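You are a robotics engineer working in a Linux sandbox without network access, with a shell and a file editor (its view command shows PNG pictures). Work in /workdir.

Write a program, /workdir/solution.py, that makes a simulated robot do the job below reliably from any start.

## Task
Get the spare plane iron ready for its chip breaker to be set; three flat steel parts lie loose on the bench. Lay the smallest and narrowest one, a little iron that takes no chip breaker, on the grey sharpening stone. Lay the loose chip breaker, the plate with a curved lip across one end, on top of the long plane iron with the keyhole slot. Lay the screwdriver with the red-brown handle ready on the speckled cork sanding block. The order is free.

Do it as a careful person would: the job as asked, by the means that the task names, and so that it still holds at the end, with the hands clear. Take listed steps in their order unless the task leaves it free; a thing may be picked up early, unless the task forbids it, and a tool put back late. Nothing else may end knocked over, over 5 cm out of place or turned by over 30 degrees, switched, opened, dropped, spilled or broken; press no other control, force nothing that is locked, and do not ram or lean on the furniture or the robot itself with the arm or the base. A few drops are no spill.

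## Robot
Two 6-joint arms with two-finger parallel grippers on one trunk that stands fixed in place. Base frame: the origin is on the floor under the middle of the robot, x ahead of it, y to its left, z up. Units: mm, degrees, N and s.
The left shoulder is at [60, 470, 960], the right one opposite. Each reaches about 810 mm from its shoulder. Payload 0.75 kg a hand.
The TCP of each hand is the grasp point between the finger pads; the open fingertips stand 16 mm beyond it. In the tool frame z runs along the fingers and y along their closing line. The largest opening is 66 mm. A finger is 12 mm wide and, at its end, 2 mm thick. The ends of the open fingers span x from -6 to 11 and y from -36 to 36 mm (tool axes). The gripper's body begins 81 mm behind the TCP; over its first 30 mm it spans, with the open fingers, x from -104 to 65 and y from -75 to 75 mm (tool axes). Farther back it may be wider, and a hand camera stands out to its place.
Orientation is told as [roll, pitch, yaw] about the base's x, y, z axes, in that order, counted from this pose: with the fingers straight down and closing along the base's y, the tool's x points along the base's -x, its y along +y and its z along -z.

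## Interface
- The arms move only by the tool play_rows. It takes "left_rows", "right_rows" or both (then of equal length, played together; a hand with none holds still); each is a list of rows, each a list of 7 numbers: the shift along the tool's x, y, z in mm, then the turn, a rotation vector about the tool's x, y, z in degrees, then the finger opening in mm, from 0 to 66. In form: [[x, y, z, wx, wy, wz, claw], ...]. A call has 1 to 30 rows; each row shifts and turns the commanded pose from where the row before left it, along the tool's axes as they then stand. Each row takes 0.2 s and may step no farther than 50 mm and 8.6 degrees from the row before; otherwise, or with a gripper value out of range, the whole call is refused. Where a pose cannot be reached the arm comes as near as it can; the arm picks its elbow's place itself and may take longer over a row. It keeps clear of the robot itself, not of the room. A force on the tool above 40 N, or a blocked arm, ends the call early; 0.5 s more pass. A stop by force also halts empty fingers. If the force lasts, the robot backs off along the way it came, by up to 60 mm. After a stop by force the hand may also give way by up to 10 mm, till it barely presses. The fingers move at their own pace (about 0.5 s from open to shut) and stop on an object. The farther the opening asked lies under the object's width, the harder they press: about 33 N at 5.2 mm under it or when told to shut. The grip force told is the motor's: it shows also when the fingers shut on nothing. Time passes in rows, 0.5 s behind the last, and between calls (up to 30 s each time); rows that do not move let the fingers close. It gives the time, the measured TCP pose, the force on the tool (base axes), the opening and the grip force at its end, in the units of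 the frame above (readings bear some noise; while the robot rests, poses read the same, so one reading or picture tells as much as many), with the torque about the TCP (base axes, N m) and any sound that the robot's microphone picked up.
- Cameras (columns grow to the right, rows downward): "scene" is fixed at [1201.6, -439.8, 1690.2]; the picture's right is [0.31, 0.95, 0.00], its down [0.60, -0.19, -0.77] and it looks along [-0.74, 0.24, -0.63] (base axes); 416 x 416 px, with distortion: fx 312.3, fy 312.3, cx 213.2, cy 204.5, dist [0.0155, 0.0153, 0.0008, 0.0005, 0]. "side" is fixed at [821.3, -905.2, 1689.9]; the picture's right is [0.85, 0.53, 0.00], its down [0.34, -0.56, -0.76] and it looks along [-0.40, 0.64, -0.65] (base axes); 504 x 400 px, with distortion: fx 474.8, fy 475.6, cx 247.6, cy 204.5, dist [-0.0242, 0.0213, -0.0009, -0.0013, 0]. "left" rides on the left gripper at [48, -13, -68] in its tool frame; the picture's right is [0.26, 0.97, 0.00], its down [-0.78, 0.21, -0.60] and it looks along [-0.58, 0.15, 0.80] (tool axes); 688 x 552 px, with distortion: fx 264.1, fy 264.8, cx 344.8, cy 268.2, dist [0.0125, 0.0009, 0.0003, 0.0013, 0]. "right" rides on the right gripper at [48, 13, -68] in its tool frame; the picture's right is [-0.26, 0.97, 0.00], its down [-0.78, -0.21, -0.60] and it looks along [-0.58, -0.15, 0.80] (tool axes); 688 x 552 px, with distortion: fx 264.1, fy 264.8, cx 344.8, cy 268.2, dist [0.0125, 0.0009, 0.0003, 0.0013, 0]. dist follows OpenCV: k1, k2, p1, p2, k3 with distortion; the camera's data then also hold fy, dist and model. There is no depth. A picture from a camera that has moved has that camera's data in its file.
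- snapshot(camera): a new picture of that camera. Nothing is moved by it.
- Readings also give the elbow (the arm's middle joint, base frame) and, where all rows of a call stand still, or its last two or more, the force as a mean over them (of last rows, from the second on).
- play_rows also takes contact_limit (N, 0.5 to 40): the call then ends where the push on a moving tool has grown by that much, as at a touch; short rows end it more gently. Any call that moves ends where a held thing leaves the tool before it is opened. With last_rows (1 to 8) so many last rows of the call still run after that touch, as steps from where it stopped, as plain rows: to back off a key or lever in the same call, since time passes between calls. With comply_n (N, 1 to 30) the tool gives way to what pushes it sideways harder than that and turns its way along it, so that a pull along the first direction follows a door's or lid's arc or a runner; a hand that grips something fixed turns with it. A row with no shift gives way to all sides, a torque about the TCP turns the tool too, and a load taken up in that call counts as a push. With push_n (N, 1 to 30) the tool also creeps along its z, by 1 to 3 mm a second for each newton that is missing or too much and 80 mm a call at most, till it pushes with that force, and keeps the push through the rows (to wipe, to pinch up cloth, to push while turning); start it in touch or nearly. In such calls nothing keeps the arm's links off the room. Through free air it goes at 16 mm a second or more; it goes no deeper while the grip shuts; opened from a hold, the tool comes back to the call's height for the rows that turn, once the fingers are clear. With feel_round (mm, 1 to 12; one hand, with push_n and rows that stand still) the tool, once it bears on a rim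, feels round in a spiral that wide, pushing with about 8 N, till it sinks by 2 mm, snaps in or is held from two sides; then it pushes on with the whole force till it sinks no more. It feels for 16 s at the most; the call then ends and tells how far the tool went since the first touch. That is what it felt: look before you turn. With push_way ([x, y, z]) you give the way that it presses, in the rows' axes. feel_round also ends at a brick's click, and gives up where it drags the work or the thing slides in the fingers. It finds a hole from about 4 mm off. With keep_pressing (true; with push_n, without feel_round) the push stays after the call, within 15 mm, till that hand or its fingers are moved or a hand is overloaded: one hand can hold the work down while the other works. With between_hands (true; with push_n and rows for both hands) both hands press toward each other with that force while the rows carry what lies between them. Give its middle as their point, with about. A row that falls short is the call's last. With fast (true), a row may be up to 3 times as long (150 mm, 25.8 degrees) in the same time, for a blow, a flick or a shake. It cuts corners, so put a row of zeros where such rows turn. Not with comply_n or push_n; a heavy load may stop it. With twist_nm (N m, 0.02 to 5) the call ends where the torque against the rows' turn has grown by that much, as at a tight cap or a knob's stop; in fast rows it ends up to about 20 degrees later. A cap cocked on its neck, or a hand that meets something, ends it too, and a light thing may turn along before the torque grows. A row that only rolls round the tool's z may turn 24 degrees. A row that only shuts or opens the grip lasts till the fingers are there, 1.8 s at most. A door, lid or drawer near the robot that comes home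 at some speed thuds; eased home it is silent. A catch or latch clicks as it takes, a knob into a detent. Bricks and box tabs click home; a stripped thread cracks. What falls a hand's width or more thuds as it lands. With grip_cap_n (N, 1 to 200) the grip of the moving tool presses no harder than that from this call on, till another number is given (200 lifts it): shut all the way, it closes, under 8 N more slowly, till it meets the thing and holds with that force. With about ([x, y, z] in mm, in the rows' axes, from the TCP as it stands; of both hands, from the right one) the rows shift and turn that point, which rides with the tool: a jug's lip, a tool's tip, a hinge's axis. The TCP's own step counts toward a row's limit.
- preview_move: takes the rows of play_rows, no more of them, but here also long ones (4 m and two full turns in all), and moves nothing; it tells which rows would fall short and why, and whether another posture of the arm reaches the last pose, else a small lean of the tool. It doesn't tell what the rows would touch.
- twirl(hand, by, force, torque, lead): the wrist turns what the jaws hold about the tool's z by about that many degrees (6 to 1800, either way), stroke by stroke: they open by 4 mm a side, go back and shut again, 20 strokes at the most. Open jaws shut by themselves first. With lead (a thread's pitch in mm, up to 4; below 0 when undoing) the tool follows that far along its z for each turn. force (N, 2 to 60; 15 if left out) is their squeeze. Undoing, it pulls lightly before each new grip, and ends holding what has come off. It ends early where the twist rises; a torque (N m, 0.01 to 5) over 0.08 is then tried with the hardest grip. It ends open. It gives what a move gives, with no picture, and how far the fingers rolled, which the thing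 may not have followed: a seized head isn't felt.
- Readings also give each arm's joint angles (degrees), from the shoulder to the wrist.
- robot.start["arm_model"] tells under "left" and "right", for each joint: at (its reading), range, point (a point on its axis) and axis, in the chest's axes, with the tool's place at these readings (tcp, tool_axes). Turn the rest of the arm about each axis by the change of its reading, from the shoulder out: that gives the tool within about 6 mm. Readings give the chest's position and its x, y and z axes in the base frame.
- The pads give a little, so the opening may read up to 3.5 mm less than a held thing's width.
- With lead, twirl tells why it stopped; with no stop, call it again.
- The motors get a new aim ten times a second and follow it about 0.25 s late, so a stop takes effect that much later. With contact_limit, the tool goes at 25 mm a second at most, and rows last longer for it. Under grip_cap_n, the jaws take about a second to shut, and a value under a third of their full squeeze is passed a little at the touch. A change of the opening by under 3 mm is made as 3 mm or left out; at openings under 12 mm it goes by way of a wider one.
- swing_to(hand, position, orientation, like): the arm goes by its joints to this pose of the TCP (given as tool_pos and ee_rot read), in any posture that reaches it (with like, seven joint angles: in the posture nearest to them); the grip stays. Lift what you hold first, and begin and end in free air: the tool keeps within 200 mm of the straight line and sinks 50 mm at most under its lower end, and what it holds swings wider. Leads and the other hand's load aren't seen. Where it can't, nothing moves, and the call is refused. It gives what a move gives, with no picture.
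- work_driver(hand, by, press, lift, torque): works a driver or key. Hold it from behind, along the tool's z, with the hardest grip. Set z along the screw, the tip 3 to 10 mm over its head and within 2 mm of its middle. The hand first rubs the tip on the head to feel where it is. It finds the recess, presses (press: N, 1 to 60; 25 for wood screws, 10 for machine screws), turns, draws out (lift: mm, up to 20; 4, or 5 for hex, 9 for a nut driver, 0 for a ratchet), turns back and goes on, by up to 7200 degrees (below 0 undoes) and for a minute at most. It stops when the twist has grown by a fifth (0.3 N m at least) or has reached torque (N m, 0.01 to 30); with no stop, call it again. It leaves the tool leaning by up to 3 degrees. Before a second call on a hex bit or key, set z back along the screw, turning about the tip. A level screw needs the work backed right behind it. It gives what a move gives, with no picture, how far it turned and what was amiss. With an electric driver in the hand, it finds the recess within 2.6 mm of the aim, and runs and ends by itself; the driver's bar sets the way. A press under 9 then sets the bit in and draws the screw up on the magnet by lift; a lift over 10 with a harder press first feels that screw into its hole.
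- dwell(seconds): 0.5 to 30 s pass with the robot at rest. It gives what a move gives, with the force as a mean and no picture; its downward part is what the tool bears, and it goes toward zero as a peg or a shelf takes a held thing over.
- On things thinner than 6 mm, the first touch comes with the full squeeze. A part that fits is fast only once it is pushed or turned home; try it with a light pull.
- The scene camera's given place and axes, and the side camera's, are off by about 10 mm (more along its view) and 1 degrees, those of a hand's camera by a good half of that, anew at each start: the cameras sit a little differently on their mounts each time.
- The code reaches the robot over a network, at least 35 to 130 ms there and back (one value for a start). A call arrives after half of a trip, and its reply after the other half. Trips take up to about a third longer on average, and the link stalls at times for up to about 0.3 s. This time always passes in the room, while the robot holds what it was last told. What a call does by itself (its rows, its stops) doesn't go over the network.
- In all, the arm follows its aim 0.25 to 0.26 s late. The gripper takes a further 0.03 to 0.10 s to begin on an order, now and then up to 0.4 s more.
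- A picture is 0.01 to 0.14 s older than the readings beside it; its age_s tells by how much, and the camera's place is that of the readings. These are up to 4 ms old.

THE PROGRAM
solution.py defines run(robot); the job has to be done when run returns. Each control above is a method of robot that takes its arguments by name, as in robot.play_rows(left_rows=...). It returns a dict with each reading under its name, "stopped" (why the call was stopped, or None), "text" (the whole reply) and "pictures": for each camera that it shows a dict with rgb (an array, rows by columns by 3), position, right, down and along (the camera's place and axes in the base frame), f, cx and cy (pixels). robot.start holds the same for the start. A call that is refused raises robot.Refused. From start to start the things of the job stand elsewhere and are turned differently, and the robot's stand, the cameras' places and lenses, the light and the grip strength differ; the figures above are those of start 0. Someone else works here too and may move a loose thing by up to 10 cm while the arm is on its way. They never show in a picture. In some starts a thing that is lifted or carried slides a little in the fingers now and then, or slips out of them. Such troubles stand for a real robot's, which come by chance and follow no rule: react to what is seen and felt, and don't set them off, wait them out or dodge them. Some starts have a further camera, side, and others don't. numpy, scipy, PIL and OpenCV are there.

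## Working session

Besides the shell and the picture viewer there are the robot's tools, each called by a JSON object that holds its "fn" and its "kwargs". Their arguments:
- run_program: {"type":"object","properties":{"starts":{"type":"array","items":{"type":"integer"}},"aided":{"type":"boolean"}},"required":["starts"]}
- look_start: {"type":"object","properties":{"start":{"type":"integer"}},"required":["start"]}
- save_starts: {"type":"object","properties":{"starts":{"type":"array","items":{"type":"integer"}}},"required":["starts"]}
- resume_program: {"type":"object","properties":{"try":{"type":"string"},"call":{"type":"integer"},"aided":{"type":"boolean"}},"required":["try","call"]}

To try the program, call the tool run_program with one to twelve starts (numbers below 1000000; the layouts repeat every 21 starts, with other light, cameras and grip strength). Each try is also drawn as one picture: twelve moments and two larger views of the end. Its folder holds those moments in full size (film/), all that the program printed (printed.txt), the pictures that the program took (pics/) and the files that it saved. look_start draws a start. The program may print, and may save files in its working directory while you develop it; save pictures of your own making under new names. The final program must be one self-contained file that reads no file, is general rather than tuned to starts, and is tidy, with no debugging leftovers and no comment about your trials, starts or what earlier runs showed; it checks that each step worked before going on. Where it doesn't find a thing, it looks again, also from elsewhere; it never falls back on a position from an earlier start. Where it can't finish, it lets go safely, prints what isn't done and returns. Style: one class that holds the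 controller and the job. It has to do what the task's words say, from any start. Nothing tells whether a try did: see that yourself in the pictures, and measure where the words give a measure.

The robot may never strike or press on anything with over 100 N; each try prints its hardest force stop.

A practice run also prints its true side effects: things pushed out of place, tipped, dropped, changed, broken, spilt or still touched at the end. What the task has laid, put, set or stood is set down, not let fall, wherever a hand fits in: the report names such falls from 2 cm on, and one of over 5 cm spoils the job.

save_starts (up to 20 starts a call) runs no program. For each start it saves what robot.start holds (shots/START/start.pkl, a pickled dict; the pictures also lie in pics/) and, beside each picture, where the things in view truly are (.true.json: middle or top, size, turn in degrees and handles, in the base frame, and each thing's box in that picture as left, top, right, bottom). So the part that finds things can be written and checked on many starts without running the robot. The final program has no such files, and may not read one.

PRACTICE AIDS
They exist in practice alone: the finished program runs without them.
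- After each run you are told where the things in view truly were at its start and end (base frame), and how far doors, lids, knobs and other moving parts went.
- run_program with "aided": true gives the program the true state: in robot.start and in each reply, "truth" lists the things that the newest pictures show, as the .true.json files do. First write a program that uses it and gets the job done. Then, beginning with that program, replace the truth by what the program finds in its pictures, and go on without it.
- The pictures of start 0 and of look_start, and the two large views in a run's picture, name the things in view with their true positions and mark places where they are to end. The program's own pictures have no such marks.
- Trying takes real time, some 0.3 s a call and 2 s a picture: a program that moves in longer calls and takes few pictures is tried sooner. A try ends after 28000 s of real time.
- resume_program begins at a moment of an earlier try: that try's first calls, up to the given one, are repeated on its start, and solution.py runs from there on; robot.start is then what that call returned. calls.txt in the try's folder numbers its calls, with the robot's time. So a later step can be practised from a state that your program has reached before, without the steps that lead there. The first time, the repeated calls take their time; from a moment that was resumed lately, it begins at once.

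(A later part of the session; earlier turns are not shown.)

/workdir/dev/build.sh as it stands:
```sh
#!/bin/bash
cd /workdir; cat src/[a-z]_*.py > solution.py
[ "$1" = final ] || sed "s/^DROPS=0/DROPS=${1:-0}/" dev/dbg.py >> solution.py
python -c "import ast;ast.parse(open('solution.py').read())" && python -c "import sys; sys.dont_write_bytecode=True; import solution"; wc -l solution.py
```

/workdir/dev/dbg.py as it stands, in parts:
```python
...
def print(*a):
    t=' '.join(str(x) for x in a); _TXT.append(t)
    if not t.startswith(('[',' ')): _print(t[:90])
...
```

{"fn": "run_program", "kwargs": {"starts": [2044,2046,2052], "aided": false}}

```text
start 2044: the program ran to its end; ended at 214 s after 159 calls; force stops 0; side effects: none; picture: runs/043_start2044/film.png
truly, at the start (base frame, mm): block plane iron middle [545.0, -34.0, 881.0], turned -48.0 degrees; diamond sharpening stone middle [540.0, -270.0, 893.0], turned 90.0 degrees; spare chip breaker middle [440.0, 73.0, 888.0], turned 0.0 degrees; spare iron middle [504.0, -132.0, 881.0], turned -63.0 degrees; chip breaker screwdriver middle [457.0, 343.0, 890.0], turned 150.0 degrees; sanding block middle [558.0, 107.0, 895.0], turned -55.0 degrees; spare chip breaker screw middle [440.0, 92.0, 883.0], turned to 179.9 degrees (shut 0.0, open 180.0); beeswax block middle [560.0, 350.0, 891.0], turned 70.0 degrees
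truly, at the end (base frame, mm): block plane iron middle [545.0, -34.0, 881.0], turned -48.0 degrees; diamond sharpening stone middle [540.0, -270.0, 893.0], turned 90.0 degrees; spare chip breaker middle [440.0, 73.0, 888.0], turned 0.0 degrees; spare iron middle [504.0, -132.0, 881.0], turned -63.0 degrees; chip breaker screwdriver middle [638.0, 129.0, 920.0], turned -133.0 degrees; sanding block middle [638.0, 138.0, 895.0], turned -50.0 degrees; smoothing plane lateral lever middle [515.0, -515.0, 985.0], turned to 0.0 degrees (shut -24.0, open 24.0); smoothing plane cam lever middle [512.0, -538.0, 988.0], turned to -0.0 degrees (shut 0.0, open 95.0); smoothing plane iron middle [508.0, -559.0, 950.0], turned -8.0 degrees; smoothing plane depth wheel middle [510.0, -546.0, 914.0], turned to 60.0 degrees (shut -120.0, open 240.0); smoothing plane middle [507.0, -566.0, 942.0], turned -8.0 degrees; smoothing plane lever cap middle [505.0, -585.0, 939.0], turned -8.0 degrees; smoothing plane chip breaker middle [505.0, -583.0, 932.0], turned -8.0 degrees; jack plane cam lever middle [613.0, -515.0, 988.0], turned to -0.0 degrees (shut 0.0, open 95.0); beeswax block middle [560.0, 350.0, 891.0], turned 70.0 degrees; jack plane iron middle [609.0, -535.0, 950.0], turned -9.0 degrees
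truly, parts that move: spare chip breaker screw turns from 0 (shut) to 180 (open) degrees: 179.9 at the start, 179.9 to 179.9 on the way, 179.9 at the end; smoothing plane lateral lever turns from -24 (shut) to 24 (open) degrees: 0 at the start, 0 to 0 on the way, 0 at the end; smoothing plane cam lever turns from 0 (shut) to 95 (open) degrees: -0 at the start, -0 to -0 on the way, -0 at the end; smoothing plane depth wheel turns from -120 (shut) to 240 (open) degrees: 60 at the start, 60 to 60 on the way, 60 at the end; jack plane lateral lever turns from -24 (shut) to 24 (open) degrees: 0 at the start, 0 to 0 on the way, 0 at the end; jack plane cam lever turns from 0 (shut) to 95 (open) degrees: -0 at the start, -0 to -0 on the way, -0 at the end; short jack plane cam lever turns from 0 (shut) to 95 (open) degrees: -0 at the start, -0 to -0 on the way, -0 at the end; short jack plane lateral lever turns from -24 (shut) to 24 (open) degrees: 0 at the start, 0 to 0 on the way, 0 at the end
transfer failed: stopped in row 7 (left hand): the held thing left the tool
transfer failed: DROP
transfer failed: stopped in row 8 (left hand): the held thing left the tool
transfer failed: DROP
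done

start 2046: the program ran to its end; ended at 160 s after 110 calls; force stops 0; side effects: none; picture: runs/043_start2046/film.png
truly, at the start (base frame, mm): block plane iron middle [511.0, 39.0, 881.0], turned -117.0 degrees; diamond sharpening stone middle [609.0, -159.0, 893.0], turned -87.0 degrees; spare chip breaker middle [490.0, 173.0, 888.0], turned 0.0 degrees; spare iron middle [554.0, -32.0, 881.0], turned -63.0 degrees; chip breaker screwdriver middle [487.0, 450.0, 890.0], turned 165.0 degrees; sanding block middle [650.0, 238.0, 895.0], turned 17.0 degrees
truly, at the end (base frame, mm): block plane iron middle [511.0, 39.0, 881.0], turned -117.0 degrees; diamond sharpening stone middle [609.0, -159.0, 893.0], turned -87.0 degrees; spare chip breaker middle [490.0, 173.0, 888.0], turned 0.0 degrees; spare iron middle [554.0, -32.0, 881.0], turned -63.0 degrees; chip breaker screwdriver middle [652.0, 224.0, 920.0], turned -88.0 degrees; sanding block middle [663.0, 219.0, 895.0], turned 34.0 degrees; smoothing plane cam lever middle [562.0, -438.0, 988.0], turned to -0.0 degrees (shut 0.0, open 95.0); smoothing plane iron middle [558.0, -459.0, 950.0], turned -8.0 degrees; smoothing plane lever cap middle [555.0, -485.0, 939.0], turned -8.0 degrees; smoothing plane chip breaker middle [555.0, -483.0, 932.0], turned -8.0 degrees; smoothing plane middle [557.0, -466.0, 942.0], turned -8.0 degrees; smoothing plane depth wheel middle [560.0, -446.0, 914.0], turned to 60.0 degrees (shut -120.0, open 240.0); jack plane cam lever middle [663.0, -415.0, 988.0], turned to -0.0 degrees (shut 0.0, open 95.0); beeswax block middle [610.0, 450.0, 891.0], turned 70.0 degrees; jack plane iron middle [659.0, -435.0, 950.0], turned -9.0 degrees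; jack plane lever cap middle [655.0, -461.0, 939.0], turned -9.0 degrees
truly, parts that move: smoothing plane cam lever turns from 0 (shut) to 95 (open) degrees: -0 at the start, -0 to -0 on the way, -0 at the end; smoothing plane lateral lever turns from -24 (shut) to 24 (open) degrees: 0 at the start, 0 to 0 on the way, 0 at the end; smoothing plane depth wheel turns from -120 (shut) to 240 (open) degrees: 60 at the start, 60 to 60 on the way, 60 at the end; jack plane depth wheel turns from -120 (shut) to 240 (open) degrees: 60 at the start, 60 to 60 on the way, 60 at the end; spare chip breaker screw turns from 0 (shut) to 180 (open) degrees: 179.9 at the start, 179.9 to 179.9 on the way, 179.9 at the end; jack plane cam lever turns from 0 (shut) to 95 (open) degrees: -0 at the start, -0 to -0 on the way, -0 at the end; jack plane lateral lever turns from -24 (shut) to 24 (open) degrees: 0 at the start, 0 to 0 on the way, 0 at the end; short jack plane lateral lever turns from -24 (shut) to 24 (open) degrees: 0 at the start, 0 to 0 on the way, 0 at the end
transfer failed: DROP
transfer failed: DROP
done

start 2052: the program ran to its end; ended at 255 s after 162 calls; force stops 0; side effects: none; picture: runs/043_start2052/film.png
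truly, at the start (base frame, mm): block plane iron middle [453.0, -7.0, 881.0], turned -118.0 degrees; diamond sharpening stone middle [500.0, -233.0, 893.0], turned 88.0 degrees; spare chip breaker middle [440.0, 123.0, 888.0], turned 0.0 degrees; spare iron middle [504.0, -82.0, 881.0], turned -63.0 degrees; chip breaker screwdriver middle [456.0, 312.0, 890.0], turned -82.0 degrees; sanding block middle [589.0, 49.0, 895.0], turned -10.0 degrees; spare chip breaker screw middle [440.0, 142.0, 883.0], turned to 179.9 degrees (shut 0.0, open 180.0); beeswax block middle [560.0, 400.0, 891.0], turned 70.0 degrees; smoothing plane lateral lever middle [515.0, -465.0, 985.0], turned to 0.0 degrees (shut -24.0, open 24.0); short jack plane cam lever middle [806.0, 254.0, 985.0], turned to -0.0 degrees (shut 0.0, open 95.0)
truly, at the end (base frame, mm): block plane iron middle [453.0, -7.0, 881.0], turned -118.0 degrees; diamond sharpening stone middle [500.0, -233.0, 893.0], turned 88.0 degrees; spare chip breaker middle [440.0, 123.0, 888.0], turned 0.0 degrees; spare iron middle [504.0, -82.0, 881.0], turned -63.0 degrees; chip breaker screwdriver middle [596.0, 28.0, 920.0], turned 54.0 degrees; sanding block middle [589.0, 45.0, 895.0], turned -7.0 degrees; smoothing plane lateral lever middle [515.0, -465.0, 985.0], turned to 0.0 degrees (shut -24.0, open 24.0); smoothing plane cam lever middle [512.0, -488.0, 988.0], turned to -0.0 degrees (shut 0.0, open 95.0); smoothing plane iron middle [508.0, -509.0, 950.0], turned -8.0 degrees; smoothing plane lever cap middle [505.0, -535.0, 939.0], turned -8.0 degrees; smoothing plane middle [507.0, -516.0, 942.0], turned -8.0 degrees; smoothing plane depth wheel middle [510.0, -496.0, 914.0], turned to 60.0 degrees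 (shut -120.0, open 240.0); smoothing plane chip breaker middle [505.0, -533.0, 932.0], turned -8.0 degrees; jack plane cam lever middle [613.0, -465.0, 988.0], turned to -0.0 degrees (shut 0.0, open 95.0); beeswax block middle [560.0, 400.0, 891.0], turned 70.0 degrees; jack plane iron middle [609.0, -485.0, 950.0], turned -9.0 degrees
truly, parts that move: spare chip breaker screw turns from 0 (shut) to 180 (open) degrees: 179.9 at the start, 179.9 to 179.9 on the way, 179.9 at the end; smoothing plane lateral lever turns from -24 (shut) to 24 (open) degrees: 0 at the start, 0 to 0 on the way, 0 at the end; short jack plane cam lever turns from 0 (shut) to 95 (open) degrees: -0 at the start, -0 to -0 on the way, -0 at the end; smoothing plane cam lever turns from 0 (shut) to 95 (open) degrees: -0 at the start, -0 to -0 on the way, -0 at the end; smoothing plane depth wheel turns from -120 (shut) to 240 (open) degrees: 60 at the start, 60 to 60 on the way, 60 at the end; jack plane cam lever turns from 0 (shut) to 95 (open) degrees: -0 at the start, -0 to -0 on the way, -0 at the end; short jack plane lateral lever turns from -24 (shut) to 24 (open) degrees: 0 at the start, 0 to 0 on the way, 0 at the end; short jack plane depth wheel turns from -120 (shut) to 240 (open) degrees: 60 at the start, 60 to 60 on the way, 60 at the end
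transfer failed: DROP
transfer failed: DROP
done
```

```bash
cd /workdir && cp final_v4.py solution.py; for d in runs/042_*; do echo $d; grep -c DROP $d/dbg.txt; grep "cork bloc q" $d/dbg.txt | sed 's/.*\(q[0-9.]*\)\()*\).*/\1\2/' | tr '\n' ' '; tail -1 $d/dbg.txt; done
```

```text
runs/042_*grep: runs/042_*/dbg.txt: No such file or directory
grep: runs/042_*/dbg.txt: No such file or directory
tail: cannot open 'runs/042_*/dbg.txt' for reading: No such file or directory
```

```bash
cd /workdir && for d in runs/043_start2044 runs/043_start2046; do echo $d; python - $d <<'E'
import re,sys
last=None;ctx=''
for l in open(sys.argv[1]+'/dbg.txt'):
    l=re.sub(' +',' ',l.rstrip())
    if re.search('== (grasp|aim|set_down|inspect)|DROP s|plan drag|fingers 0',l): ctx=l[:60]; print('  ',l[:75]) if re.search('DROP s|plan drag|== grasp',l) else 0
    m=re.search(r'cork bloc q([\d.]+) at \[ ?([-\d.]+) ([-\d.]+) ([-\d.]+) ([-\d.]+)',l)
    if m:
        p=[float(x) for x in m.groups()]
        if last is None or abs(p[1]-last[1])+abs(p[2]-last[2])>7: print('      cork',p,'after',ctx)
        last=p
E
done
```

```text
runs/043_start2044
      cork [0.95, 559.2, 111.4, 876.2, 124.8] after 
   [ 10 19.1] == grasp screwdriver
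   [ 29 46.1] == grasp screwdriver
   [ 46 68.1] DROP screwdriver l tip [532.1 61.1 921.1] dir -56 F [-9.8 8.7 -9
    plan drag inf left [594.1 1. 876.5] [489.3 -29.8 883. ] 0 10
      cork [0.85, 631.7, 130.4, 879.7, 127.9] after [ 51 73.4] == inspect screwdriver
   [ 53 78.7] == grasp screwdriver
    plan drag 27.4 left [614.5 89.4 872.2] [548.6 119.6 888. ] 0 35
   [ 87 131.5] == grasp screwdriver
   [107 154.7] DROP screwdriver l tip [607.2 91.1 919.7] dir -51 F [-13.4 8.5 
    plan drag inf left [686.9 38.9 874.4] [657.9 35.8 883. ] 0 10
   [114 163.8] == grasp screwdriver
runs/043_start2046
      cork [0.99, 652.7, 248.3, 877.4, 18.2] after 
   [ 10 18.0] == grasp screwdriver
      cork [0.97, 654.6, 239.8, 877.2, 18.6] after [ 20 26.2] == aim
   [ 23 32.3] DROP screwdriver l tip [632.2 281.5 916.2] dir 19 F [ 2.3 -1. 4.
    plan drag 6.9 left [723.1 296.3 881.1] [647.3 343.4 883. ] -30 35
      cork [0.91, 662.3, 220.8, 875.9, 34.7] after [ 28 38.3] == inspect screwdriver
   [ 41 64.4] == grasp screwdriver
   [ 59 86.5] DROP screwdriver l tip [650.3 272.8 913.6] dir 34 F [-2.7 2.2 -8
   [ 66 100.2] == grasp screwdriver
      cork [0.93, 664.2, 217.8, 878.5, 34.7] after [ 86 126.9] == inspect screwdriver
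   [ 90 130.5] == grasp screwdriver
```

```bash
cd /workdir && dev/build.sh final && cp solution.py final_v5.py && md5sum solution.py cand_v5.py && python -m pyflakes solution.py 2>/dev/null
```

```text
1527 solution.py
507d2d34bde2a8976ae2183bc877dc87  solution.py
507d2d34bde2a8976ae2183bc877dc87  cand_v5.py
```

{"fn": "run_program", "kwargs": {"starts": [2054,2055,2056,2057,2058,2059,2060,2061,2062,2063], "aided": false}}

```text
start 2054: the program ran to its end; ended at 218 s after 140 calls; force stops 0; side effects: none; picture: runs/044_start2054/film.png
truly, at the start (base frame, mm): block plane iron middle [518.0, -10.0, 881.0], turned -128.0 degrees; diamond sharpening stone middle [540.0, -218.0, 893.0], turned 86.0 degrees; spare chip breaker middle [490.0, 123.0, 888.0], turned 0.0 degrees; spare iron middle [554.0, -82.0, 881.0], turned -63.0 degrees; chip breaker screwdriver middle [487.0, 399.0, 890.0], turned 168.0 degrees; sanding block middle [594.0, 121.0, 895.0], turned 128.0 degrees; beeswax block middle [610.0, 400.0, 891.0], turned 70.0 degrees
truly, at the end (base frame, mm): block plane iron middle [539.0, -215.0, 907.0], turned 87.0 degrees; diamond sharpening stone middle [540.0, -218.0, 893.0], turned 86.0 degrees; spare chip breaker middle [546.0, -86.0, 890.0], turned -63.0 degrees; spare iron middle [554.0, -82.0, 881.0], turned -63.0 degrees; chip breaker screwdriver middle [604.0, 111.0, 920.0], turned 48.0 degrees; sanding block middle [598.0, 125.0, 895.0], turned 128.0 degrees; smoothing plane lateral lever middle [565.0, -465.0, 985.0], turned to 0.0 degrees (shut -24.0, open 24.0); smoothing plane cam lever middle [562.0, -488.0, 988.0], turned to -0.0 degrees (shut 0.0, open 95.0); smoothing plane iron middle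 [558.0, -509.0, 950.0], turned -8.0 degrees; smoothing plane lever cap middle [555.0, -535.0, 939.0], turned -8.0 degrees; smoothing plane middle [557.0, -516.0, 942.0], turned -8.0 degrees; smoothing plane depth wheel middle [560.0, -496.0, 914.0], turned to 60.0 degrees (shut -120.0, open 240.0); smoothing plane chip breaker middle [555.0, -533.0, 932.0], turned -8.0 degrees; jack plane cam lever middle [663.0, -465.0, 988.0], turned to -0.0 degrees (shut 0.0, open 95.0); beeswax block middle [610.0, 400.0, 891.0], turned 70.0 degrees; jack plane iron middle [659.0, -485.0, 950.0], turned -9.0 degrees
truly, parts that move: smoothing plane lateral lever turns from -24 (shut) to 24 (open) degrees: 0 at the start, 0 to 0 on the way, 0 at the end; smoothing plane cam lever turns from 0 (shut) to 95 (open) degrees: -0 at the start, -0 to -0 on the way, -0 at the end; smoothing plane depth wheel turns from -120 (shut) to 240 (open) degrees: 60 at the start, 60 to 60 on the way, 60 at the end; spare chip breaker screw turns from 0 (shut) to 180 (open) degrees: 179.9 at the start, 179.9 to 180 on the way, 180 at the end; jack plane cam lever turns from 0 (shut) to 95 (open) degrees: -0 at the start, -0 to -0 on the way, -0 at the end; jack plane lateral lever turns from -24 (shut) to 24 (open) degrees: 0 at the start, 0 to 0 on the way, 0 at the end; short jack plane depth wheel turns from -120 (shut) to 240 (open) degrees: 60 at the start, 60 to 60 on the way, 60 at the end; short jack plane cam lever turns from 0 (shut) to 95 (open) degrees: -0 at the start, -0 to -0 on the way, -0 at the end
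done

start 2055: the program ran to its end; ended at 118 s after 77 calls; force stops 0; side effects: none; picture: runs/044_start2055/film.png
truly, at the start (base frame, mm): block plane iron middle [434.0, -76.0, 881.0], turned -18.0 degrees; diamond sharpening stone middle [540.0, -270.0, 893.0], turned 90.0 degrees; spare chip breaker middle [440.0, 73.0, 888.0], turned 0.0 degrees; spare iron middle [504.0, -132.0, 881.0], turned -63.0 degrees; chip breaker screwdriver middle [356.0, 274.0, 890.0], turned -76.0 degrees; sanding block middle [555.0, 73.0, 895.0], turned -137.0 degrees; spare chip breaker screw middle [440.0, 92.0, 883.0], turned to 179.9 degrees (shut 0.0, open 180.0); beeswax block middle [560.0, 350.0, 891.0], turned 70.0 degrees; smoothing plane lateral lever middle [515.0, -515.0, 985.0], turned to 0.0 degrees (shut -24.0, open 24.0)
truly, at the end (base frame, mm): block plane iron middle [539.0, -270.0, 907.0], turned -90.0 degrees; diamond sharpening stone middle [540.0, -270.0, 893.0], turned 90.0 degrees; spare chip breaker middle [495.0, -136.0, 890.0], turned -63.0 degrees; spare iron middle [504.0, -132.0, 881.0], turned -63.0 degrees; chip breaker screwdriver middle [562.0, 58.0, 920.0], turned 93.0 degrees; sanding block middle [555.0, 73.0, 895.0], turned -137.0 degrees; smoothing plane lateral lever middle [515.0, -515.0, 985.0], turned to 0.0 degrees (shut -24.0, open 24.0); smoothing plane cam lever middle [512.0, -538.0, 988.0], turned to -0.0 degrees (shut 0.0, open 95.0); smoothing plane iron middle [508.0, -559.0, 950.0], turned -8.0 degrees; smoothing plane depth wheel middle [510.0, -546.0, 914.0], turned to 60.0 degrees (shut -120.0, open 240.0); smoothing plane middle [507.0, -566.0, 942.0], turned -8.0 degrees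; smoothing plane lever cap middle [505.0, -585.0, 939.0], turned -8.0 degrees; smoothing plane chip breaker middle [505.0, -583.0, 932.0], turned -8.0 degrees; jack plane cam lever middle [613.0, -515.0, 988.0], turned to -0.0 degrees (shut 0.0, open 95.0); beeswax block middle [560.0, 350.0, 891.0], turned 70.0 degrees; jack plane iron middle [609.0, -535.0, 950.0], turned -9.0 degrees
truly, parts that move: spare chip breaker screw turns from 0 (shut) to 180 (open) degrees: 179.9 at the start, 178.8 to 179.9 on the way, 179 at the end; smoothing plane lateral lever turns from -24 (shut) to 24 (open) degrees: 0 at the start, 0 to 0 on the way, 0 at the end; smoothing plane depth wheel turns from -120 (shut) to 240 (open) degrees: 60 at the start, 60 to 60 on the way, 60 at the end; jack plane lateral lever turns from -24 (shut) to 24 (open) degrees: 0 at the start, 0 to 0 on the way, 0 at the end; jack plane cam lever turns from 0 (shut) to 95 (open) degrees: -0 at the start, -0 to -0 on the way, -0 at the end; smoothing plane cam lever turns from 0 (shut) to 95 (open) degrees: -0 at the start, -0 to -0 on the way, -0 at the end; jack plane depth wheel turns from -120 (shut) to 240 (open) degrees: 60 at the start, 60 to 60 on the way, 60 at the end; short jack plane depth wheel turns from -120 (shut) to 240 (open) degrees: 60 at the start, 60 to 60 on the way, 60 at the end
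done

start 2056: the program ran to its end; ended at 175 s after 120 calls; force stops 0; side effects: none; picture: runs/044_start2056/film.png
truly, at the start (base frame, mm): block plane iron middle [463.0, -73.0, 881.0], turned 117.0 degrees; diamond sharpening stone middle [540.0, -270.0, 893.0], turned 90.0 degrees; spare chip breaker middle [440.0, 73.0, 888.0], turned 0.0 degrees; spare iron middle [504.0, -132.0, 881.0], turned -63.0 degrees; chip breaker screwdriver middle [423.0, 274.0, 890.0], turned -169.0 degrees; sanding block middle [548.0, 220.0, 895.0], turned -138.0 degrees; spare chip breaker screw middle [440.0, 92.0, 883.0], turned to 179.9 degrees (shut 0.0, open 180.0); beeswax block middle [560.0, 350.0, 891.0], turned 70.0 degrees; smoothing plane lateral lever middle [515.0, -515.0, 985.0], turned to 0.0 degrees (shut -24.0, open 24.0)
truly, at the end (base frame, mm): block plane iron middle [539.0, -262.0, 907.0], turned 90.0 degrees; diamond sharpening stone middle [540.0, -270.0, 893.0], turned 90.0 degrees; spare chip breaker middle [496.0, -134.0, 891.0], turned -62.0 degrees; spare iron middle [504.0, -132.0, 881.0], turned -63.0 degrees; chip breaker screwdriver middle [557.0, 231.0, 920.0], turned 122.0 degrees; sanding block middle [548.0, 220.0, 895.0], turned -138.0 degrees; smoothing plane lateral lever middle [515.0, -515.0, 985.0], turned to 0.0 degrees (shut -24.0, open 24.0); smoothing plane cam lever middle [512.0, -538.0, 988.0], turned to -0.0 degrees (shut 0.0, open 95.0); smoothing plane iron middle [508.0, -559.0, 950.0], turned -8.0 degrees; smoothing plane depth wheel middle [510.0, -546.0, 914.0], turned to 60.0 degrees (shut -120.0, open 240.0); smoothing plane middle [507.0, -566.0, 942.0], turned -8.0 degrees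; smoothing plane lever cap middle [505.0, -585.0, 939.0], turned -8.0 degrees; smoothing plane chip breaker middle [505.0, -583.0, 932.0], turned -8.0 degrees; jack plane cam lever middle [613.0, -515.0, 988.0], turned to -0.0 degrees (shut 0.0, open 95.0); beeswax block middle [560.0, 350.0, 891.0], turned 70.0 degrees; jack plane iron middle [609.0, -535.0, 950.0], turned -9.0 degrees
truly, parts that move: spare chip breaker screw turns from 0 (shut) to 180 (open) degrees: 179.9 at the start, 179.8 to 180 on the way, 179.8 at the end; smoothing plane lateral lever turns from -24 (shut) to 24 (open) degrees: 0 at the start, 0 to 0 on the way, 0 at the end; smoothing plane cam lever turns from 0 (shut) to 95 (open) degrees: -0 at the start, -0 to -0 on the way, -0 at the end; jack plane cam lever turns from 0 (shut) to 95 (open) degrees: -0 at the start, -0 to -0 on the way, -0 at the end; jack plane depth wheel turns from -120 (shut) to 240 (open) degrees: 60 at the start, 60 to 60 on the way, 60 at the end; jack plane lateral lever turns from -24 (shut) to 24 (open) degrees: 0 at the start, 0 to 0 on the way, 0 at the end; smoothing plane depth wheel turns from -120 (shut) to 240 (open) degrees: 60 at the start, 60 to 60 on the way, 60 at the end; short jack plane cam lever turns from 0 (shut) to 95 (open) degrees: -0 at the start, -0 to -0 on the way, -0 at the end
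transfer failed: stopped in row 6 (right hand): the held thing left the tool
done

start 2057: the program ran to its end; ended at 192 s after 126 calls; force stops 0; side effects: none; picture: runs/044_start2057/film.png
truly, at the start (base frame, mm): block plane iron middle [451.0, 73.0, 881.0], turned 92.0 degrees; diamond sharpening stone middle [492.0, -170.0, 893.0], turned 86.0 degrees; spare chip breaker middle [440.0, 173.0, 888.0], turned 0.0 degrees; spare iron middle [504.0, -32.0, 881.0], turned -63.0 degrees; chip breaker screwdriver middle [565.0, 338.0, 890.0], turned -62.0 degrees; sanding block middle [610.0, 207.0, 895.0], turned 139.0 degrees; beeswax block middle [560.0, 450.0, 891.0], turned 70.0 degrees; smoothing plane lateral lever middle [515.0, -415.0, 985.0], turned to 0.0 degrees (shut -24.0, open 24.0)
truly, at the end (base frame, mm): block plane iron middle [490.0, -165.0, 907.0], turned 86.0 degrees; diamond sharpening stone middle [492.0, -170.0, 893.0], turned 86.0 degrees; spare chip breaker middle [495.0, -35.0, 891.0], turned -63.0 degrees; spare iron middle [504.0, -32.0, 881.0], turned -63.0 degrees; chip breaker screwdriver middle [608.0, 208.0, 920.0], turned -124.0 degrees; sanding block middle [610.0, 207.0, 895.0], turned 139.0 degrees; smoothing plane cam lever middle [512.0, -438.0, 988.0], turned to -0.0 degrees (shut 0.0, open 95.0); smoothing plane lateral lever middle [515.0, -415.0, 985.0], turned to 0.0 degrees (shut -24.0, open 24.0); smoothing plane iron middle [508.0, -459.0, 950.0], turned -8.0 degrees; smoothing plane lever cap middle [505.0, -485.0, 939.0], turned -8.0 degrees; smoothing plane chip breaker middle [505.0, -483.0, 932.0], turned -8.0 degrees; smoothing plane middle [507.0, -466.0, 942.0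], turned -8.0 degrees; smoothing plane depth wheel middle [510.0, -446.0, 914.0], turned to 60.0 degrees (shut -120.0, open 240.0); jack plane cam lever middle [613.0, -415.0, 988.0], turned to -0.0 degrees (shut 0.0, open 95.0); jack plane lateral lever middle [616.0, -392.0, 986.0], turned to 0.0 degrees (shut -24.0, open 24.0); beeswax block middle [560.0, 450.0, 891.0], turned 70.0 degrees
truly, parts that move: smoothing plane lateral lever turns from -24 (shut) to 24 (open) degrees: 0 at the start, 0 to 0 on the way, 0 at the end; smoothing plane cam lever turns from 0 (shut) to 95 (open) degrees: -0 at the start, -0 to -0 on the way, -0 at the end; smoothing plane depth wheel turns from -120 (shut) to 240 (open) degrees: 60 at the start, 60 to 60 on the way, 60 at the end; spare chip breaker screw turns from 0 (shut) to 180 (open) degrees: 179.9 at the start, 179.9 to 180 on the way, 180 at the end; jack plane cam lever turns from 0 (shut) to 95 (open) degrees: -0 at the start, -0 to -0 on the way, -0 at the end; short jack plane depth wheel turns from -120 (shut) to 240 (open) degrees: 60 at the start, 60 to 60 on the way, 60 at the end; short jack plane cam lever turns from 0 (shut) to 95 (open) degrees: -0 at the start, -0 to -0 on the way, -0 at the end; short jack plane lateral lever turns from -24 (shut) to 24 (open) degrees: 0 at the start, 0 to 0 on the way, 0 at the end
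done

start 2058: the program ran to its end; ended at 202 s after 145 calls; force stops 0; side effects: none; picture: runs/044_start2058/film.png
truly, at the start (base frame, mm): block plane iron middle [514.0, -26.0, 881.0], turned -71.0 degrees; diamond sharpening stone middle [540.0, -220.0, 893.0], turned 90.0 degrees; spare chip breaker middle [440.0, 123.0, 888.0], turned 0.0 degrees; spare iron middle [504.0, -82.0, 883.0], turned -63.0 degrees; chip breaker screwdriver middle [651.0, 264.0, 890.0], turned 88.0 degrees; sanding block middle [538.0, 89.0, 895.0], turned -171.0 degrees; spare chip breaker screw middle [440.0, 142.0, 883.0], turned to 179.9 degrees (shut 0.0, open 180.0); beeswax block middle [560.0, 400.0, 891.0], turned 70.0 degrees; smoothing plane lateral lever middle [515.0, -465.0, 985.0], turned to 0.0 degrees (shut -24.0, open 24.0)
truly, at the end (base frame, mm): block plane iron middle [539.0, -214.0, 907.0], turned -91.0 degrees; diamond sharpening stone middle [540.0, -220.0, 893.0], turned 90.0 degrees; spare chip breaker middle [495.0, -88.0, 890.0], turned -63.0 degrees; spare iron middle [504.0, -83.0, 881.0], turned -63.0 degrees; chip breaker screwdriver middle [551.0, 92.0, 920.0], turned 89.0 degrees; sanding block middle [538.0, 89.0, 895.0], turned -171.0 degrees; smoothing plane lateral lever middle [515.0, -465.0, 985.0], turned to 0.0 degrees (shut -24.0, open 24.0); smoothing plane cam lever middle [512.0, -488.0, 988.0], turned to -0.0 degrees (shut 0.0, open 95.0); smoothing plane iron middle [508.0, -509.0, 950.0], turned -8.0 degrees; smoothing plane lever cap middle [505.0, -535.0, 939.0], turned -8.0 degrees; smoothing plane middle [507.0, -516.0, 942.0], turned -8.0 degrees; smoothing plane depth wheel middle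 [510.0, -496.0, 914.0], turned to 60.0 degrees (shut -120.0, open 240.0); smoothing plane chip breaker middle [505.0, -533.0, 932.0], turned -8.0 degrees; jack plane cam lever middle [613.0, -465.0, 988.0], turned to -0.0 degrees (shut 0.0, open 95.0); beeswax block middle [560.0, 400.0, 891.0], turned 70.0 degrees; jack plane iron middle [609.0, -485.0, 950.0], turned -9.0 degrees
truly, parts that move: spare chip breaker screw turns from 0 (shut) to 180 (open) degrees: 179.9 at the start, 179.8 to 180 on the way, 180 at the end; smoothing plane lateral lever turns from -24 (shut) to 24 (open) degrees: 0 at the start, 0 to 0 on the way, 0 at the end; smoothing plane cam lever turns from 0 (shut) to 95 (open) degrees: -0 at the start, -0 to -0 on the way, -0 at the end; jack plane lateral lever turns from -24 (shut) to 24 (open) degrees: 0 at the start, 0 to 0 on the way, 0 at the end; jack plane cam lever turns from 0 (shut) to 95 (open) degrees: -0 at the start, -0 to -0 on the way, -0 at the end; smoothing plane depth wheel turns from -120 (shut) to 240 (open) degrees: 60 at the start, 60 to 60 on the way, 60 at the end; jack plane depth wheel turns from -120 (shut) to 240 (open) degrees: 60 at the start, 60 to 60 on the way, 60 at the end; short jack plane cam lever turns from 0 (shut) to 95 (open) degrees: -0 at the start, -0 to -0 on the way, -0 at the end
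transfer failed: stopped in row 6 (right hand): the held thing left the tool
transfer failed: it has moved
done

start 2059: the program ran to its end; ended at 337 s after 246 calls; force stops 0; side effects: none; picture: runs/044_start2059/film.png
truly, at the start (base frame, mm): block plane iron middle [499.0, -17.0, 881.0], turned -89.0 degrees; diamond sharpening stone middle [540.0, -220.0, 893.0], turned 90.0 degrees; spare chip breaker middle [440.0, 123.0, 888.0], turned 0.0 degrees; spare iron middle [504.0, -82.0, 881.0], turned -63.0 degrees; chip breaker screwdriver middle [519.0, 298.0, 890.0], turned 109.0 degrees; sanding block middle [584.0, 78.0, 895.0], turned 167.0 degrees; beeswax block middle [560.0, 400.0, 891.0], turned 70.0 degrees
truly, at the end (base frame, mm): block plane iron middle [533.0, -205.0, 907.0], turned -90.0 degrees; diamond sharpening stone middle [540.0, -220.0, 893.0], turned 90.0 degrees; spare chip breaker middle [498.0, -90.0, 890.0], turned -61.0 degrees; spare iron middle [505.0, -86.0, 881.0], turned -61.0 degrees; chip breaker screwdriver middle [599.0, 76.0, 920.0], turned 67.0 degrees; sanding block middle [584.0, 78.0, 895.0], turned 167.0 degrees; smoothing plane lateral lever middle [515.0, -465.0, 985.0], turned to 0.0 degrees (shut -24.0, open 24.0); smoothing plane cam lever middle [512.0, -488.0, 988.0], turned to -0.0 degrees (shut 0.0, open 95.0); smoothing plane iron middle [508.0, -509.0, 950.0], turned -8.0 degrees; smoothing plane lever cap middle [505.0, -535.0, 939.0], turned -8.0 degrees; smoothing plane middle [507.0, -516.0, 942.0], turned -8.0 degrees; smoothing plane depth wheel middle [510.0, -496.0, 914.0], turned to 60.0 degrees (shut -120.0, open 240.0); smoothing plane chip breaker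 middle [505.0, -533.0, 932.0], turned -8.0 degrees; jack plane cam lever middle [613.0, -465.0, 988.0], turned to -0.0 degrees (shut 0.0, open 95.0); beeswax block middle [560.0, 400.0, 891.0], turned 70.0 degrees; jack plane iron middle [609.0, -485.0, 950.0], turned -9.0 degrees
truly, parts that move: smoothing plane lateral lever turns from -24 (shut) to 24 (open) degrees: 0 at the start, 0 to 0 on the way, 0 at the end; smoothing plane cam lever turns from 0 (shut) to 95 (open) degrees: -0 at the start, -0 to -0 on the way, -0 at the end; smoothing plane depth wheel turns from -120 (shut) to 240 (open) degrees: 60 at the start, 60 to 60 on the way, 60 at the end; spare chip breaker screw turns from 0 (shut) to 180 (open) degrees: 179.9 at the start, 177.3 to 180 on the way, 178.4 at the end; jack plane cam lever turns from 0 (shut) to 95 (open) degrees: -0 at the start, -0 to -0 on the way, -0 at the end; jack plane lateral lever turns from -24 (shut) to 24 (open) degrees: 0 at the start, 0 to 0 on the way, 0 at the end; short jack plane depth wheel turns from -120 (shut) to 240 (open) degrees: 60 at the start, 60 to 60 on the way, 60 at the end; short jack plane cam lever turns from 0 (shut) to 95 (open) degrees: -0 at the start, -0 to -0 on the way, -0 at the end
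transfer failed: stopped in row 7 (right hand): the held thing left the tool
transfer failed: stopped in row 10 (right hand): the held thing left the tool
transfer failed: stopped in row 6 (right hand): the held thing left the tool
transfer failed: stopped in row 7 (left hand): the held thing left the tool
transfer failed: stopped in row 9 (right hand): the held thing left the tool
transfer failed: stopped in row 7 (right hand): the held thing left the tool
transfer failed: stopped in row 9 (right hand): the held thing left the tool
done

start 2060: the program ran to its end; ended at 234 s after 160 calls; force stops 0; side effects: none; picture: runs/044_start2060/film.png
truly, at the start (base frame, mm): block plane iron middle [507.0, 119.0, 881.0], turned -2.0 degrees; diamond sharpening stone middle [511.0, -216.0, 893.0], turned -84.0 degrees; spare chip breaker middle [440.0, 123.0, 888.0], turned 0.0 degrees; spare iron middle [504.0, -82.0, 881.0], turned -63.0 degrees; chip breaker screwdriver middle [447.0, 284.0, 890.0], turned -179.0 degrees; sanding block middle [617.0, 125.0, 895.0], turned 168.0 degrees; spare chip breaker screw middle [440.0, 142.0, 883.0], turned to 179.9 degrees (shut 0.0, open 180.0); beeswax block middle [560.0, 400.0, 891.0], turned 70.0 degrees; smoothing plane lateral lever middle [515.0, -465.0, 985.0], turned to 0.0 degrees (shut -24.0, open 24.0); smoothing plane cam lever middle [512.0, -488.0, 988.0], turned to -0.0 degrees (shut 0.0, open 95.0); smoothing plane depth wheel middle [510.0, -496.0, 914.0], turned to 60.0 degrees (shut -120.0, open 240.0); smoothing plane iron middle [508.0, -509.0, 950.0], turned -8.0 degrees; smoothing plane middle [507.0, -516.0, 942.0], turned -8.0 degrees
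truly, at the end (base frame, mm): block plane iron middle [512.0, -216.0, 907.0], turned -84.0 degrees; diamond sharpening stone middle [511.0, -216.0, 893.0], turned -84.0 degrees; spare chip breaker middle [499.0, -84.0, 891.0], turned -64.0 degrees; spare iron middle [506.0, -82.0, 881.0], turned -63.0 degrees; chip breaker screwdriver middle [632.0, 126.0, 920.0], turned 69.0 degrees; sanding block middle [617.0, 125.0, 895.0], turned 168.0 degrees; smoothing plane cam lever middle [512.0, -488.0, 988.0], turned to -0.0 degrees (shut 0.0, open 95.0); smoothing plane iron middle [508.0, -509.0, 950.0], turned -8.0 degrees; smoothing plane lever cap middle [505.0, -535.0, 939.0], turned -8.0 degrees; smoothing plane middle [507.0, -516.0, 942.0], turned -8.0 degrees; smoothing plane depth wheel middle [510.0, -496.0, 914.0], turned to 60.0 degrees (shut -120.0, open 240.0); smoothing plane chip breaker middle [505.0, -533.0, 932.0], turned -8.0 degrees; jack plane cam lever middle [613.0, -465.0, 988.0], turned to -0.0 degrees (shut 0.0, open 95.0); beeswax block middle [560.0, 400.0, 891.0], turned 70.0 degrees; jack plane iron middle [609.0, -485.0, 950.0], turned -9.0 degrees; jack plane lever cap middle [605.0, -511.0, 939.0], turned -9.0 degrees
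truly, parts that move: spare chip breaker screw turns from 0 (shut) to 180 (open) degrees: 179.9 at the start, 177.4 to 179.9 on the way, 177.4 at the end; smoothing plane lateral lever turns from -24 (shut) to 24 (open) degrees: 0 at the start, 0 to 0 on the way, 0 at the end; smoothing plane cam lever turns from 0 (shut) to 95 (open) degrees: -0 at the start, -0 to -0 on the way, -0 at the end; smoothing plane depth wheel turns from -120 (shut) to 240 (open) degrees: 60 at the start, 60 to 60 on the way, 60 at the end; jack plane depth wheel turns from -120 (shut) to 240 (open) degrees: 60 at the start, 60 to 60 on the way, 60 at the end; jack plane cam lever turns from 0 (shut) to 95 (open) degrees: -0 at the start, -0 to -0 on the way, -0 at the end; jack plane lateral lever turns from -24 (shut) to 24 (open) degrees: 0 at the start, 0 to 0 on the way, 0 at the end; short jack plane cam lever turns from 0 (shut) to 95 (open) degrees: -0 at the start, -0 to -0 on the way, -0 at the end
transfer failed: stopped in row 21 (right hand): the held thing left the tool
transfer failed: stopped in row 8 (left hand): the held thing left the tool
done

start 2061: the program ran to its end; ended at 164 s after 108 calls; force stops 0; side effects: none; picture: runs/044_start2061/film.png
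truly, at the start (base frame, mm): block plane iron middle [473.0, -13.0, 881.0], turned 161.0 degrees; diamond sharpening stone middle [598.0, -221.0, 893.0], turned -89.0 degrees; spare chip breaker middle [440.0, 123.0, 888.0], turned 0.0 degrees; spare iron middle [504.0, -82.0, 881.0], turned -63.0 degrees; chip breaker screwdriver middle [421.0, 274.0, 890.0], turned -56.0 degrees; sanding block middle [601.0, 100.0, 895.0], turned -144.0 degrees; spare chip breaker screw middle [440.0, 142.0, 883.0], turned to 179.9 degrees (shut 0.0, open 180.0); smoothing plane lateral lever middle [515.0, -465.0, 985.0], turned to 0.0 degrees (shut -24.0, open 24.0); smoothing plane cam lever middle [512.0, -488.0, 988.0], turned to -0.0 degrees (shut 0.0, open 95.0); beeswax block middle [560.0, 400.0, 891.0], turned 70.0 degrees; smoothing plane iron middle [508.0, -509.0, 950.0], turned -8.0 degrees; smoothing plane middle [507.0, -516.0, 942.0], turned -8.0 degrees
truly, at the end (base frame, mm): block plane iron middle [593.0, -215.0, 907.0], turned 90.0 degrees; diamond sharpening stone middle [598.0, -221.0, 893.0], turned -89.0 degrees; spare chip breaker middle [499.0, -85.0, 890.0], turned -63.0 degrees; spare iron middle [504.0, -82.0, 881.0], turned -63.0 degrees; chip breaker screwdriver middle [606.0, 85.0, 920.0], turned 86.0 degrees; sanding block middle [601.0, 100.0, 895.0], turned -144.0 degrees; smoothing plane lateral lever middle [515.0, -465.0, 985.0], turned to 0.0 degrees (shut -24.0, open 24.0); smoothing plane cam lever middle [512.0, -488.0, 988.0], turned to -0.0 degrees (shut 0.0, open 95.0); smoothing plane iron middle [508.0, -509.0, 950.0], turned -8.0 degrees; smoothing plane lever cap middle [505.0, -535.0, 939.0], turned -8.0 degrees;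 smoothing plane middle [507.0, -516.0, 942.0], turned -8.0 degrees; smoothing plane depth wheel middle [510.0, -496.0, 914.0], turned to 60.0 degrees (shut -120.0, open 240.0); smoothing plane chip breaker middle [505.0, -533.0, 932.0], turned -8.0 degrees; jack plane cam lever middle [613.0, -465.0, 988.0], turned to -0.0 degrees (shut 0.0, open 95.0); beeswax block middle [560.0, 400.0, 891.0], turned 70.0 degrees; jack plane iron middle [609.0, -485.0, 950.0], turned -9.0 degrees
truly, parts that move: spare chip breaker screw turns from 0 (shut) to 180 (open) degrees: 179.9 at the start, 179.5 to 180 on the way, 179.7 at the end; smoothing plane lateral lever turns from -24 (shut) to 24 (open) degrees: 0 at the start, 0 to 0 on the way, 0 at the end; smoothing plane cam lever turns from 0 (shut) to 95 (open) degrees: -0 at the start, -0 to -0 on the way, -0 at the end; jack plane depth wheel turns from -120 (shut) to 240 (open) degrees: 60 at the start, 60 to 60 on the way, 60 at the end; jack plane cam lever turns from 0 (shut) to 95 (open) degrees: -0 at the start, -0 to -0 on the way, -0 at the end; smoothing plane depth wheel turns from -120 (shut) to 240 (open) degrees: 60 at the start, 60 to 60 on the way, 60 at the end; short jack plane depth wheel turns from -120 (shut) to 240 (open) degrees: 60 at the start, 60 to 60 on the way, 60 at the end; short jack plane cam lever turns from 0 (shut) to 95 (open) degrees: -0 at the start, -0 to -0 on the way, -0 at the end
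transfer failed: it has moved
done

start 2062: the program ran to its end; ended at 179 s after 125 calls; force stops 0; side effects: none; picture: runs/044_start2062/film.png
truly, at the start (base frame, mm): block plane iron middle [490.0, -2.0, 881.0], turned -53.0 degrees; diamond sharpening stone middle [540.0, -220.0, 893.0], turned 90.0 degrees; spare chip breaker middle [440.0, 123.0, 888.0], turned 0.0 degrees; spare iron middle [504.0, -82.0, 881.0], turned -63.0 degrees; chip breaker screwdriver middle [422.0, 312.0, 890.0], turned 51.0 degrees; sanding block middle [550.0, 138.0, 895.0], turned -176.0 degrees; spare chip breaker screw middle [440.0, 142.0, 883.0], turned to 179.9 degrees (shut 0.0, open 180.0); beeswax block middle [560.0, 400.0, 891.0], turned 70.0 degrees
truly, at the end (base frame, mm): block plane iron middle [538.0, -211.0, 907.0], turned -91.0 degrees; diamond sharpening stone middle [540.0, -220.0, 893.0], turned 90.0 degrees; spare chip breaker middle [496.0, -86.0, 890.0], turned -63.0 degrees; spare iron middle [504.0, -82.0, 881.0], turned -63.0 degrees; chip breaker screwdriver middle [562.0, 144.0, 920.0], turned 83.0 degrees; sanding block middle [550.0, 138.0, 895.0], turned -176.0 degrees; smoothing plane cam lever middle [512.0, -488.0, 988.0], turned to -0.0 degrees (shut 0.0, open 95.0); smoothing plane iron middle [508.0, -509.0, 950.0], turned -8.0 degrees; smoothing plane lever cap middle [505.0, -535.0, 939.0], turned -8.0 degrees; smoothing plane middle [507.0, -516.0, 942.0], turned -8.0 degrees; smoothing plane depth wheel middle [510.0, -496.0, 914.0], turned to 60.0 degrees (shut -120.0, open 240.0); smoothing plane chip breaker middle [505.0, -533.0, 932.0], turned -8.0 degrees; jack plane cam lever middle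 [613.0, -465.0, 988.0], turned to -0.0 degrees (shut 0.0, open 95.0); beeswax block middle [560.0, 400.0, 891.0], turned 70.0 degrees; jack plane iron middle [609.0, -485.0, 950.0], turned -9.0 degrees; jack plane lever cap middle [605.0, -511.0, 939.0], turned -9.0 degrees
truly, parts that move: spare chip breaker screw turns from 0 (shut) to 180 (open) degrees: 179.9 at the start, 179.7 to 180 on the way, 179.8 at the end; smoothing plane lateral lever turns from -24 (shut) to 24 (open) degrees: 0 at the start, 0 to 0 on the way, 0 at the end; smoothing plane cam lever turns from 0 (shut) to 95 (open) degrees: -0 at the start, -0 to -0 on the way, -0 at the end; smoothing plane depth wheel turns from -120 (shut) to 240 (open) degrees: 60 at the start, 60 to 60 on the way, 60 at the end; jack plane cam lever turns from 0 (shut) to 95 (open) degrees: -0 at the start, -0 to -0 on the way, -0 at the end; jack plane lateral lever turns from -24 (shut) to 24 (open) degrees: 0 at the start, 0 to 0 on the way, 0 at the end; jack plane depth wheel turns from -120 (shut) to 240 (open) degrees: 60 at the start, 60 to 60 on the way, 60 at the end; short jack plane cam lever turns from 0 (shut) to 95 (open) degrees: -0 at the start, -0 to -0 on the way, -0 at the end
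done

start 2063: the program ran to its end; ended at 180 s after 123 calls; force stops 0; side effects: none; picture: runs/044_start2063/film.png
truly, at the start (base frame, mm): block plane iron middle [434.0, -74.0, 881.0], turned -13.0 degrees; diamond sharpening stone middle [518.0, -266.0, 893.0], turned -83.0 degrees; spare chip breaker middle [440.0, 73.0, 888.0], turned 0.0 degrees; spare iron middle [504.0, -132.0, 881.0], turned -63.0 degrees; chip breaker screwdriver middle [405.0, 277.0, 890.0], turned 51.0 degrees; sanding block middle [626.0, 109.0, 895.0], turned 0.0 degrees; spare chip breaker screw middle [440.0, 92.0, 883.0], turned to 179.9 degrees (shut 0.0, open 180.0); beeswax block middle [560.0, 350.0, 891.0], turned 70.0 degrees
truly, at the end (base frame, mm): block plane iron middle [517.0, -263.0, 907.0], turned -84.0 degrees; diamond sharpening stone middle [518.0, -266.0, 893.0], turned -83.0 degrees; spare chip breaker middle [498.0, -135.0, 891.0], turned -64.0 degrees; spare iron middle [504.0, -131.0, 881.0], turned -63.0 degrees; chip breaker screwdriver middle [639.0, 97.0, 920.0], turned 70.0 degrees; sanding block middle [626.0, 109.0, 895.0], turned 0.0 degrees; smoothing plane lateral lever middle [515.0, -515.0, 985.0], turned to 0.0 degrees (shut -24.0, open 24.0); smoothing plane cam lever middle [512.0, -538.0, 988.0], turned to -0.0 degrees (shut 0.0, open 95.0); smoothing plane iron middle [508.0, -559.0, 950.0], turned -8.0 degrees; smoothing plane depth wheel middle [510.0, -546.0, 914.0], turned to 60.0 degrees (shut -120.0, open 240.0); smoothing plane middle [507.0, -566.0, 942.0], turned -8.0 degrees; smoothing plane lever cap middle [505.0, -585.0, 939.0], turned -8.0 degrees; smoothing plane chip breaker middle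 [505.0, -583.0, 932.0], turned -8.0 degrees; jack plane cam lever middle [613.0, -515.0, 988.0], turned to -0.0 degrees (shut 0.0, open 95.0); beeswax block middle [560.0, 350.0, 891.0], turned 70.0 degrees; jack plane iron middle [609.0, -535.0, 950.0], turned -9.0 degrees
truly, parts that move: spare chip breaker screw turns from 0 (shut) to 180 (open) degrees: 179.9 at the start, 179.9 to 180 on the way, 180 at the end; smoothing plane lateral lever turns from -24 (shut) to 24 (open) degrees: 0 at the start, 0 to 0 on the way, 0 at the end; smoothing plane cam lever turns from 0 (shut) to 95 (open) degrees: -0 at the start, -0 to -0 on the way, -0 at the end; smoothing plane depth wheel turns from -120 (shut) to 240 (open) degrees: 60 at the start, 60 to 60 on the way, 60 at the end; jack plane lateral lever turns from -24 (shut) to 24 (open) degrees: 0 at the start, 0 to 0 on the way, 0 at the end; jack plane cam lever turns from 0 (shut) to 95 (open) degrees: -0 at the start, -0 to -0 on the way, -0 at the end; jack plane depth wheel turns from -120 (shut) to 240 (open) degrees: 60 at the start, 60 to 60 on the way, 60 at the end; short jack plane depth wheel turns from -120 (shut) to 240 (open) degrees: 60 at the start, 60 to 60 on the way, 60 at the end
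transfer failed: it has moved
transfer failed: it isn't where it was
done
```

```bash
cd /workdir && md5sum solution.py final_v5.py && wc -l solution.py && ls runs | tail -15
```

```text
507d2d34bde2a8976ae2183bc877dc87  solution.py
507d2d34bde2a8976ae2183bc877dc87  final_v5.py
1527 solution.py
040_start2053
041_start2044
043_start2044
043_start2046
043_start2052
044_start2054
044_start2055
044_start2056
044_start2057
044_start2058
044_start2059
044_start2060
044_start2061
044_start2062
044_start2063
```

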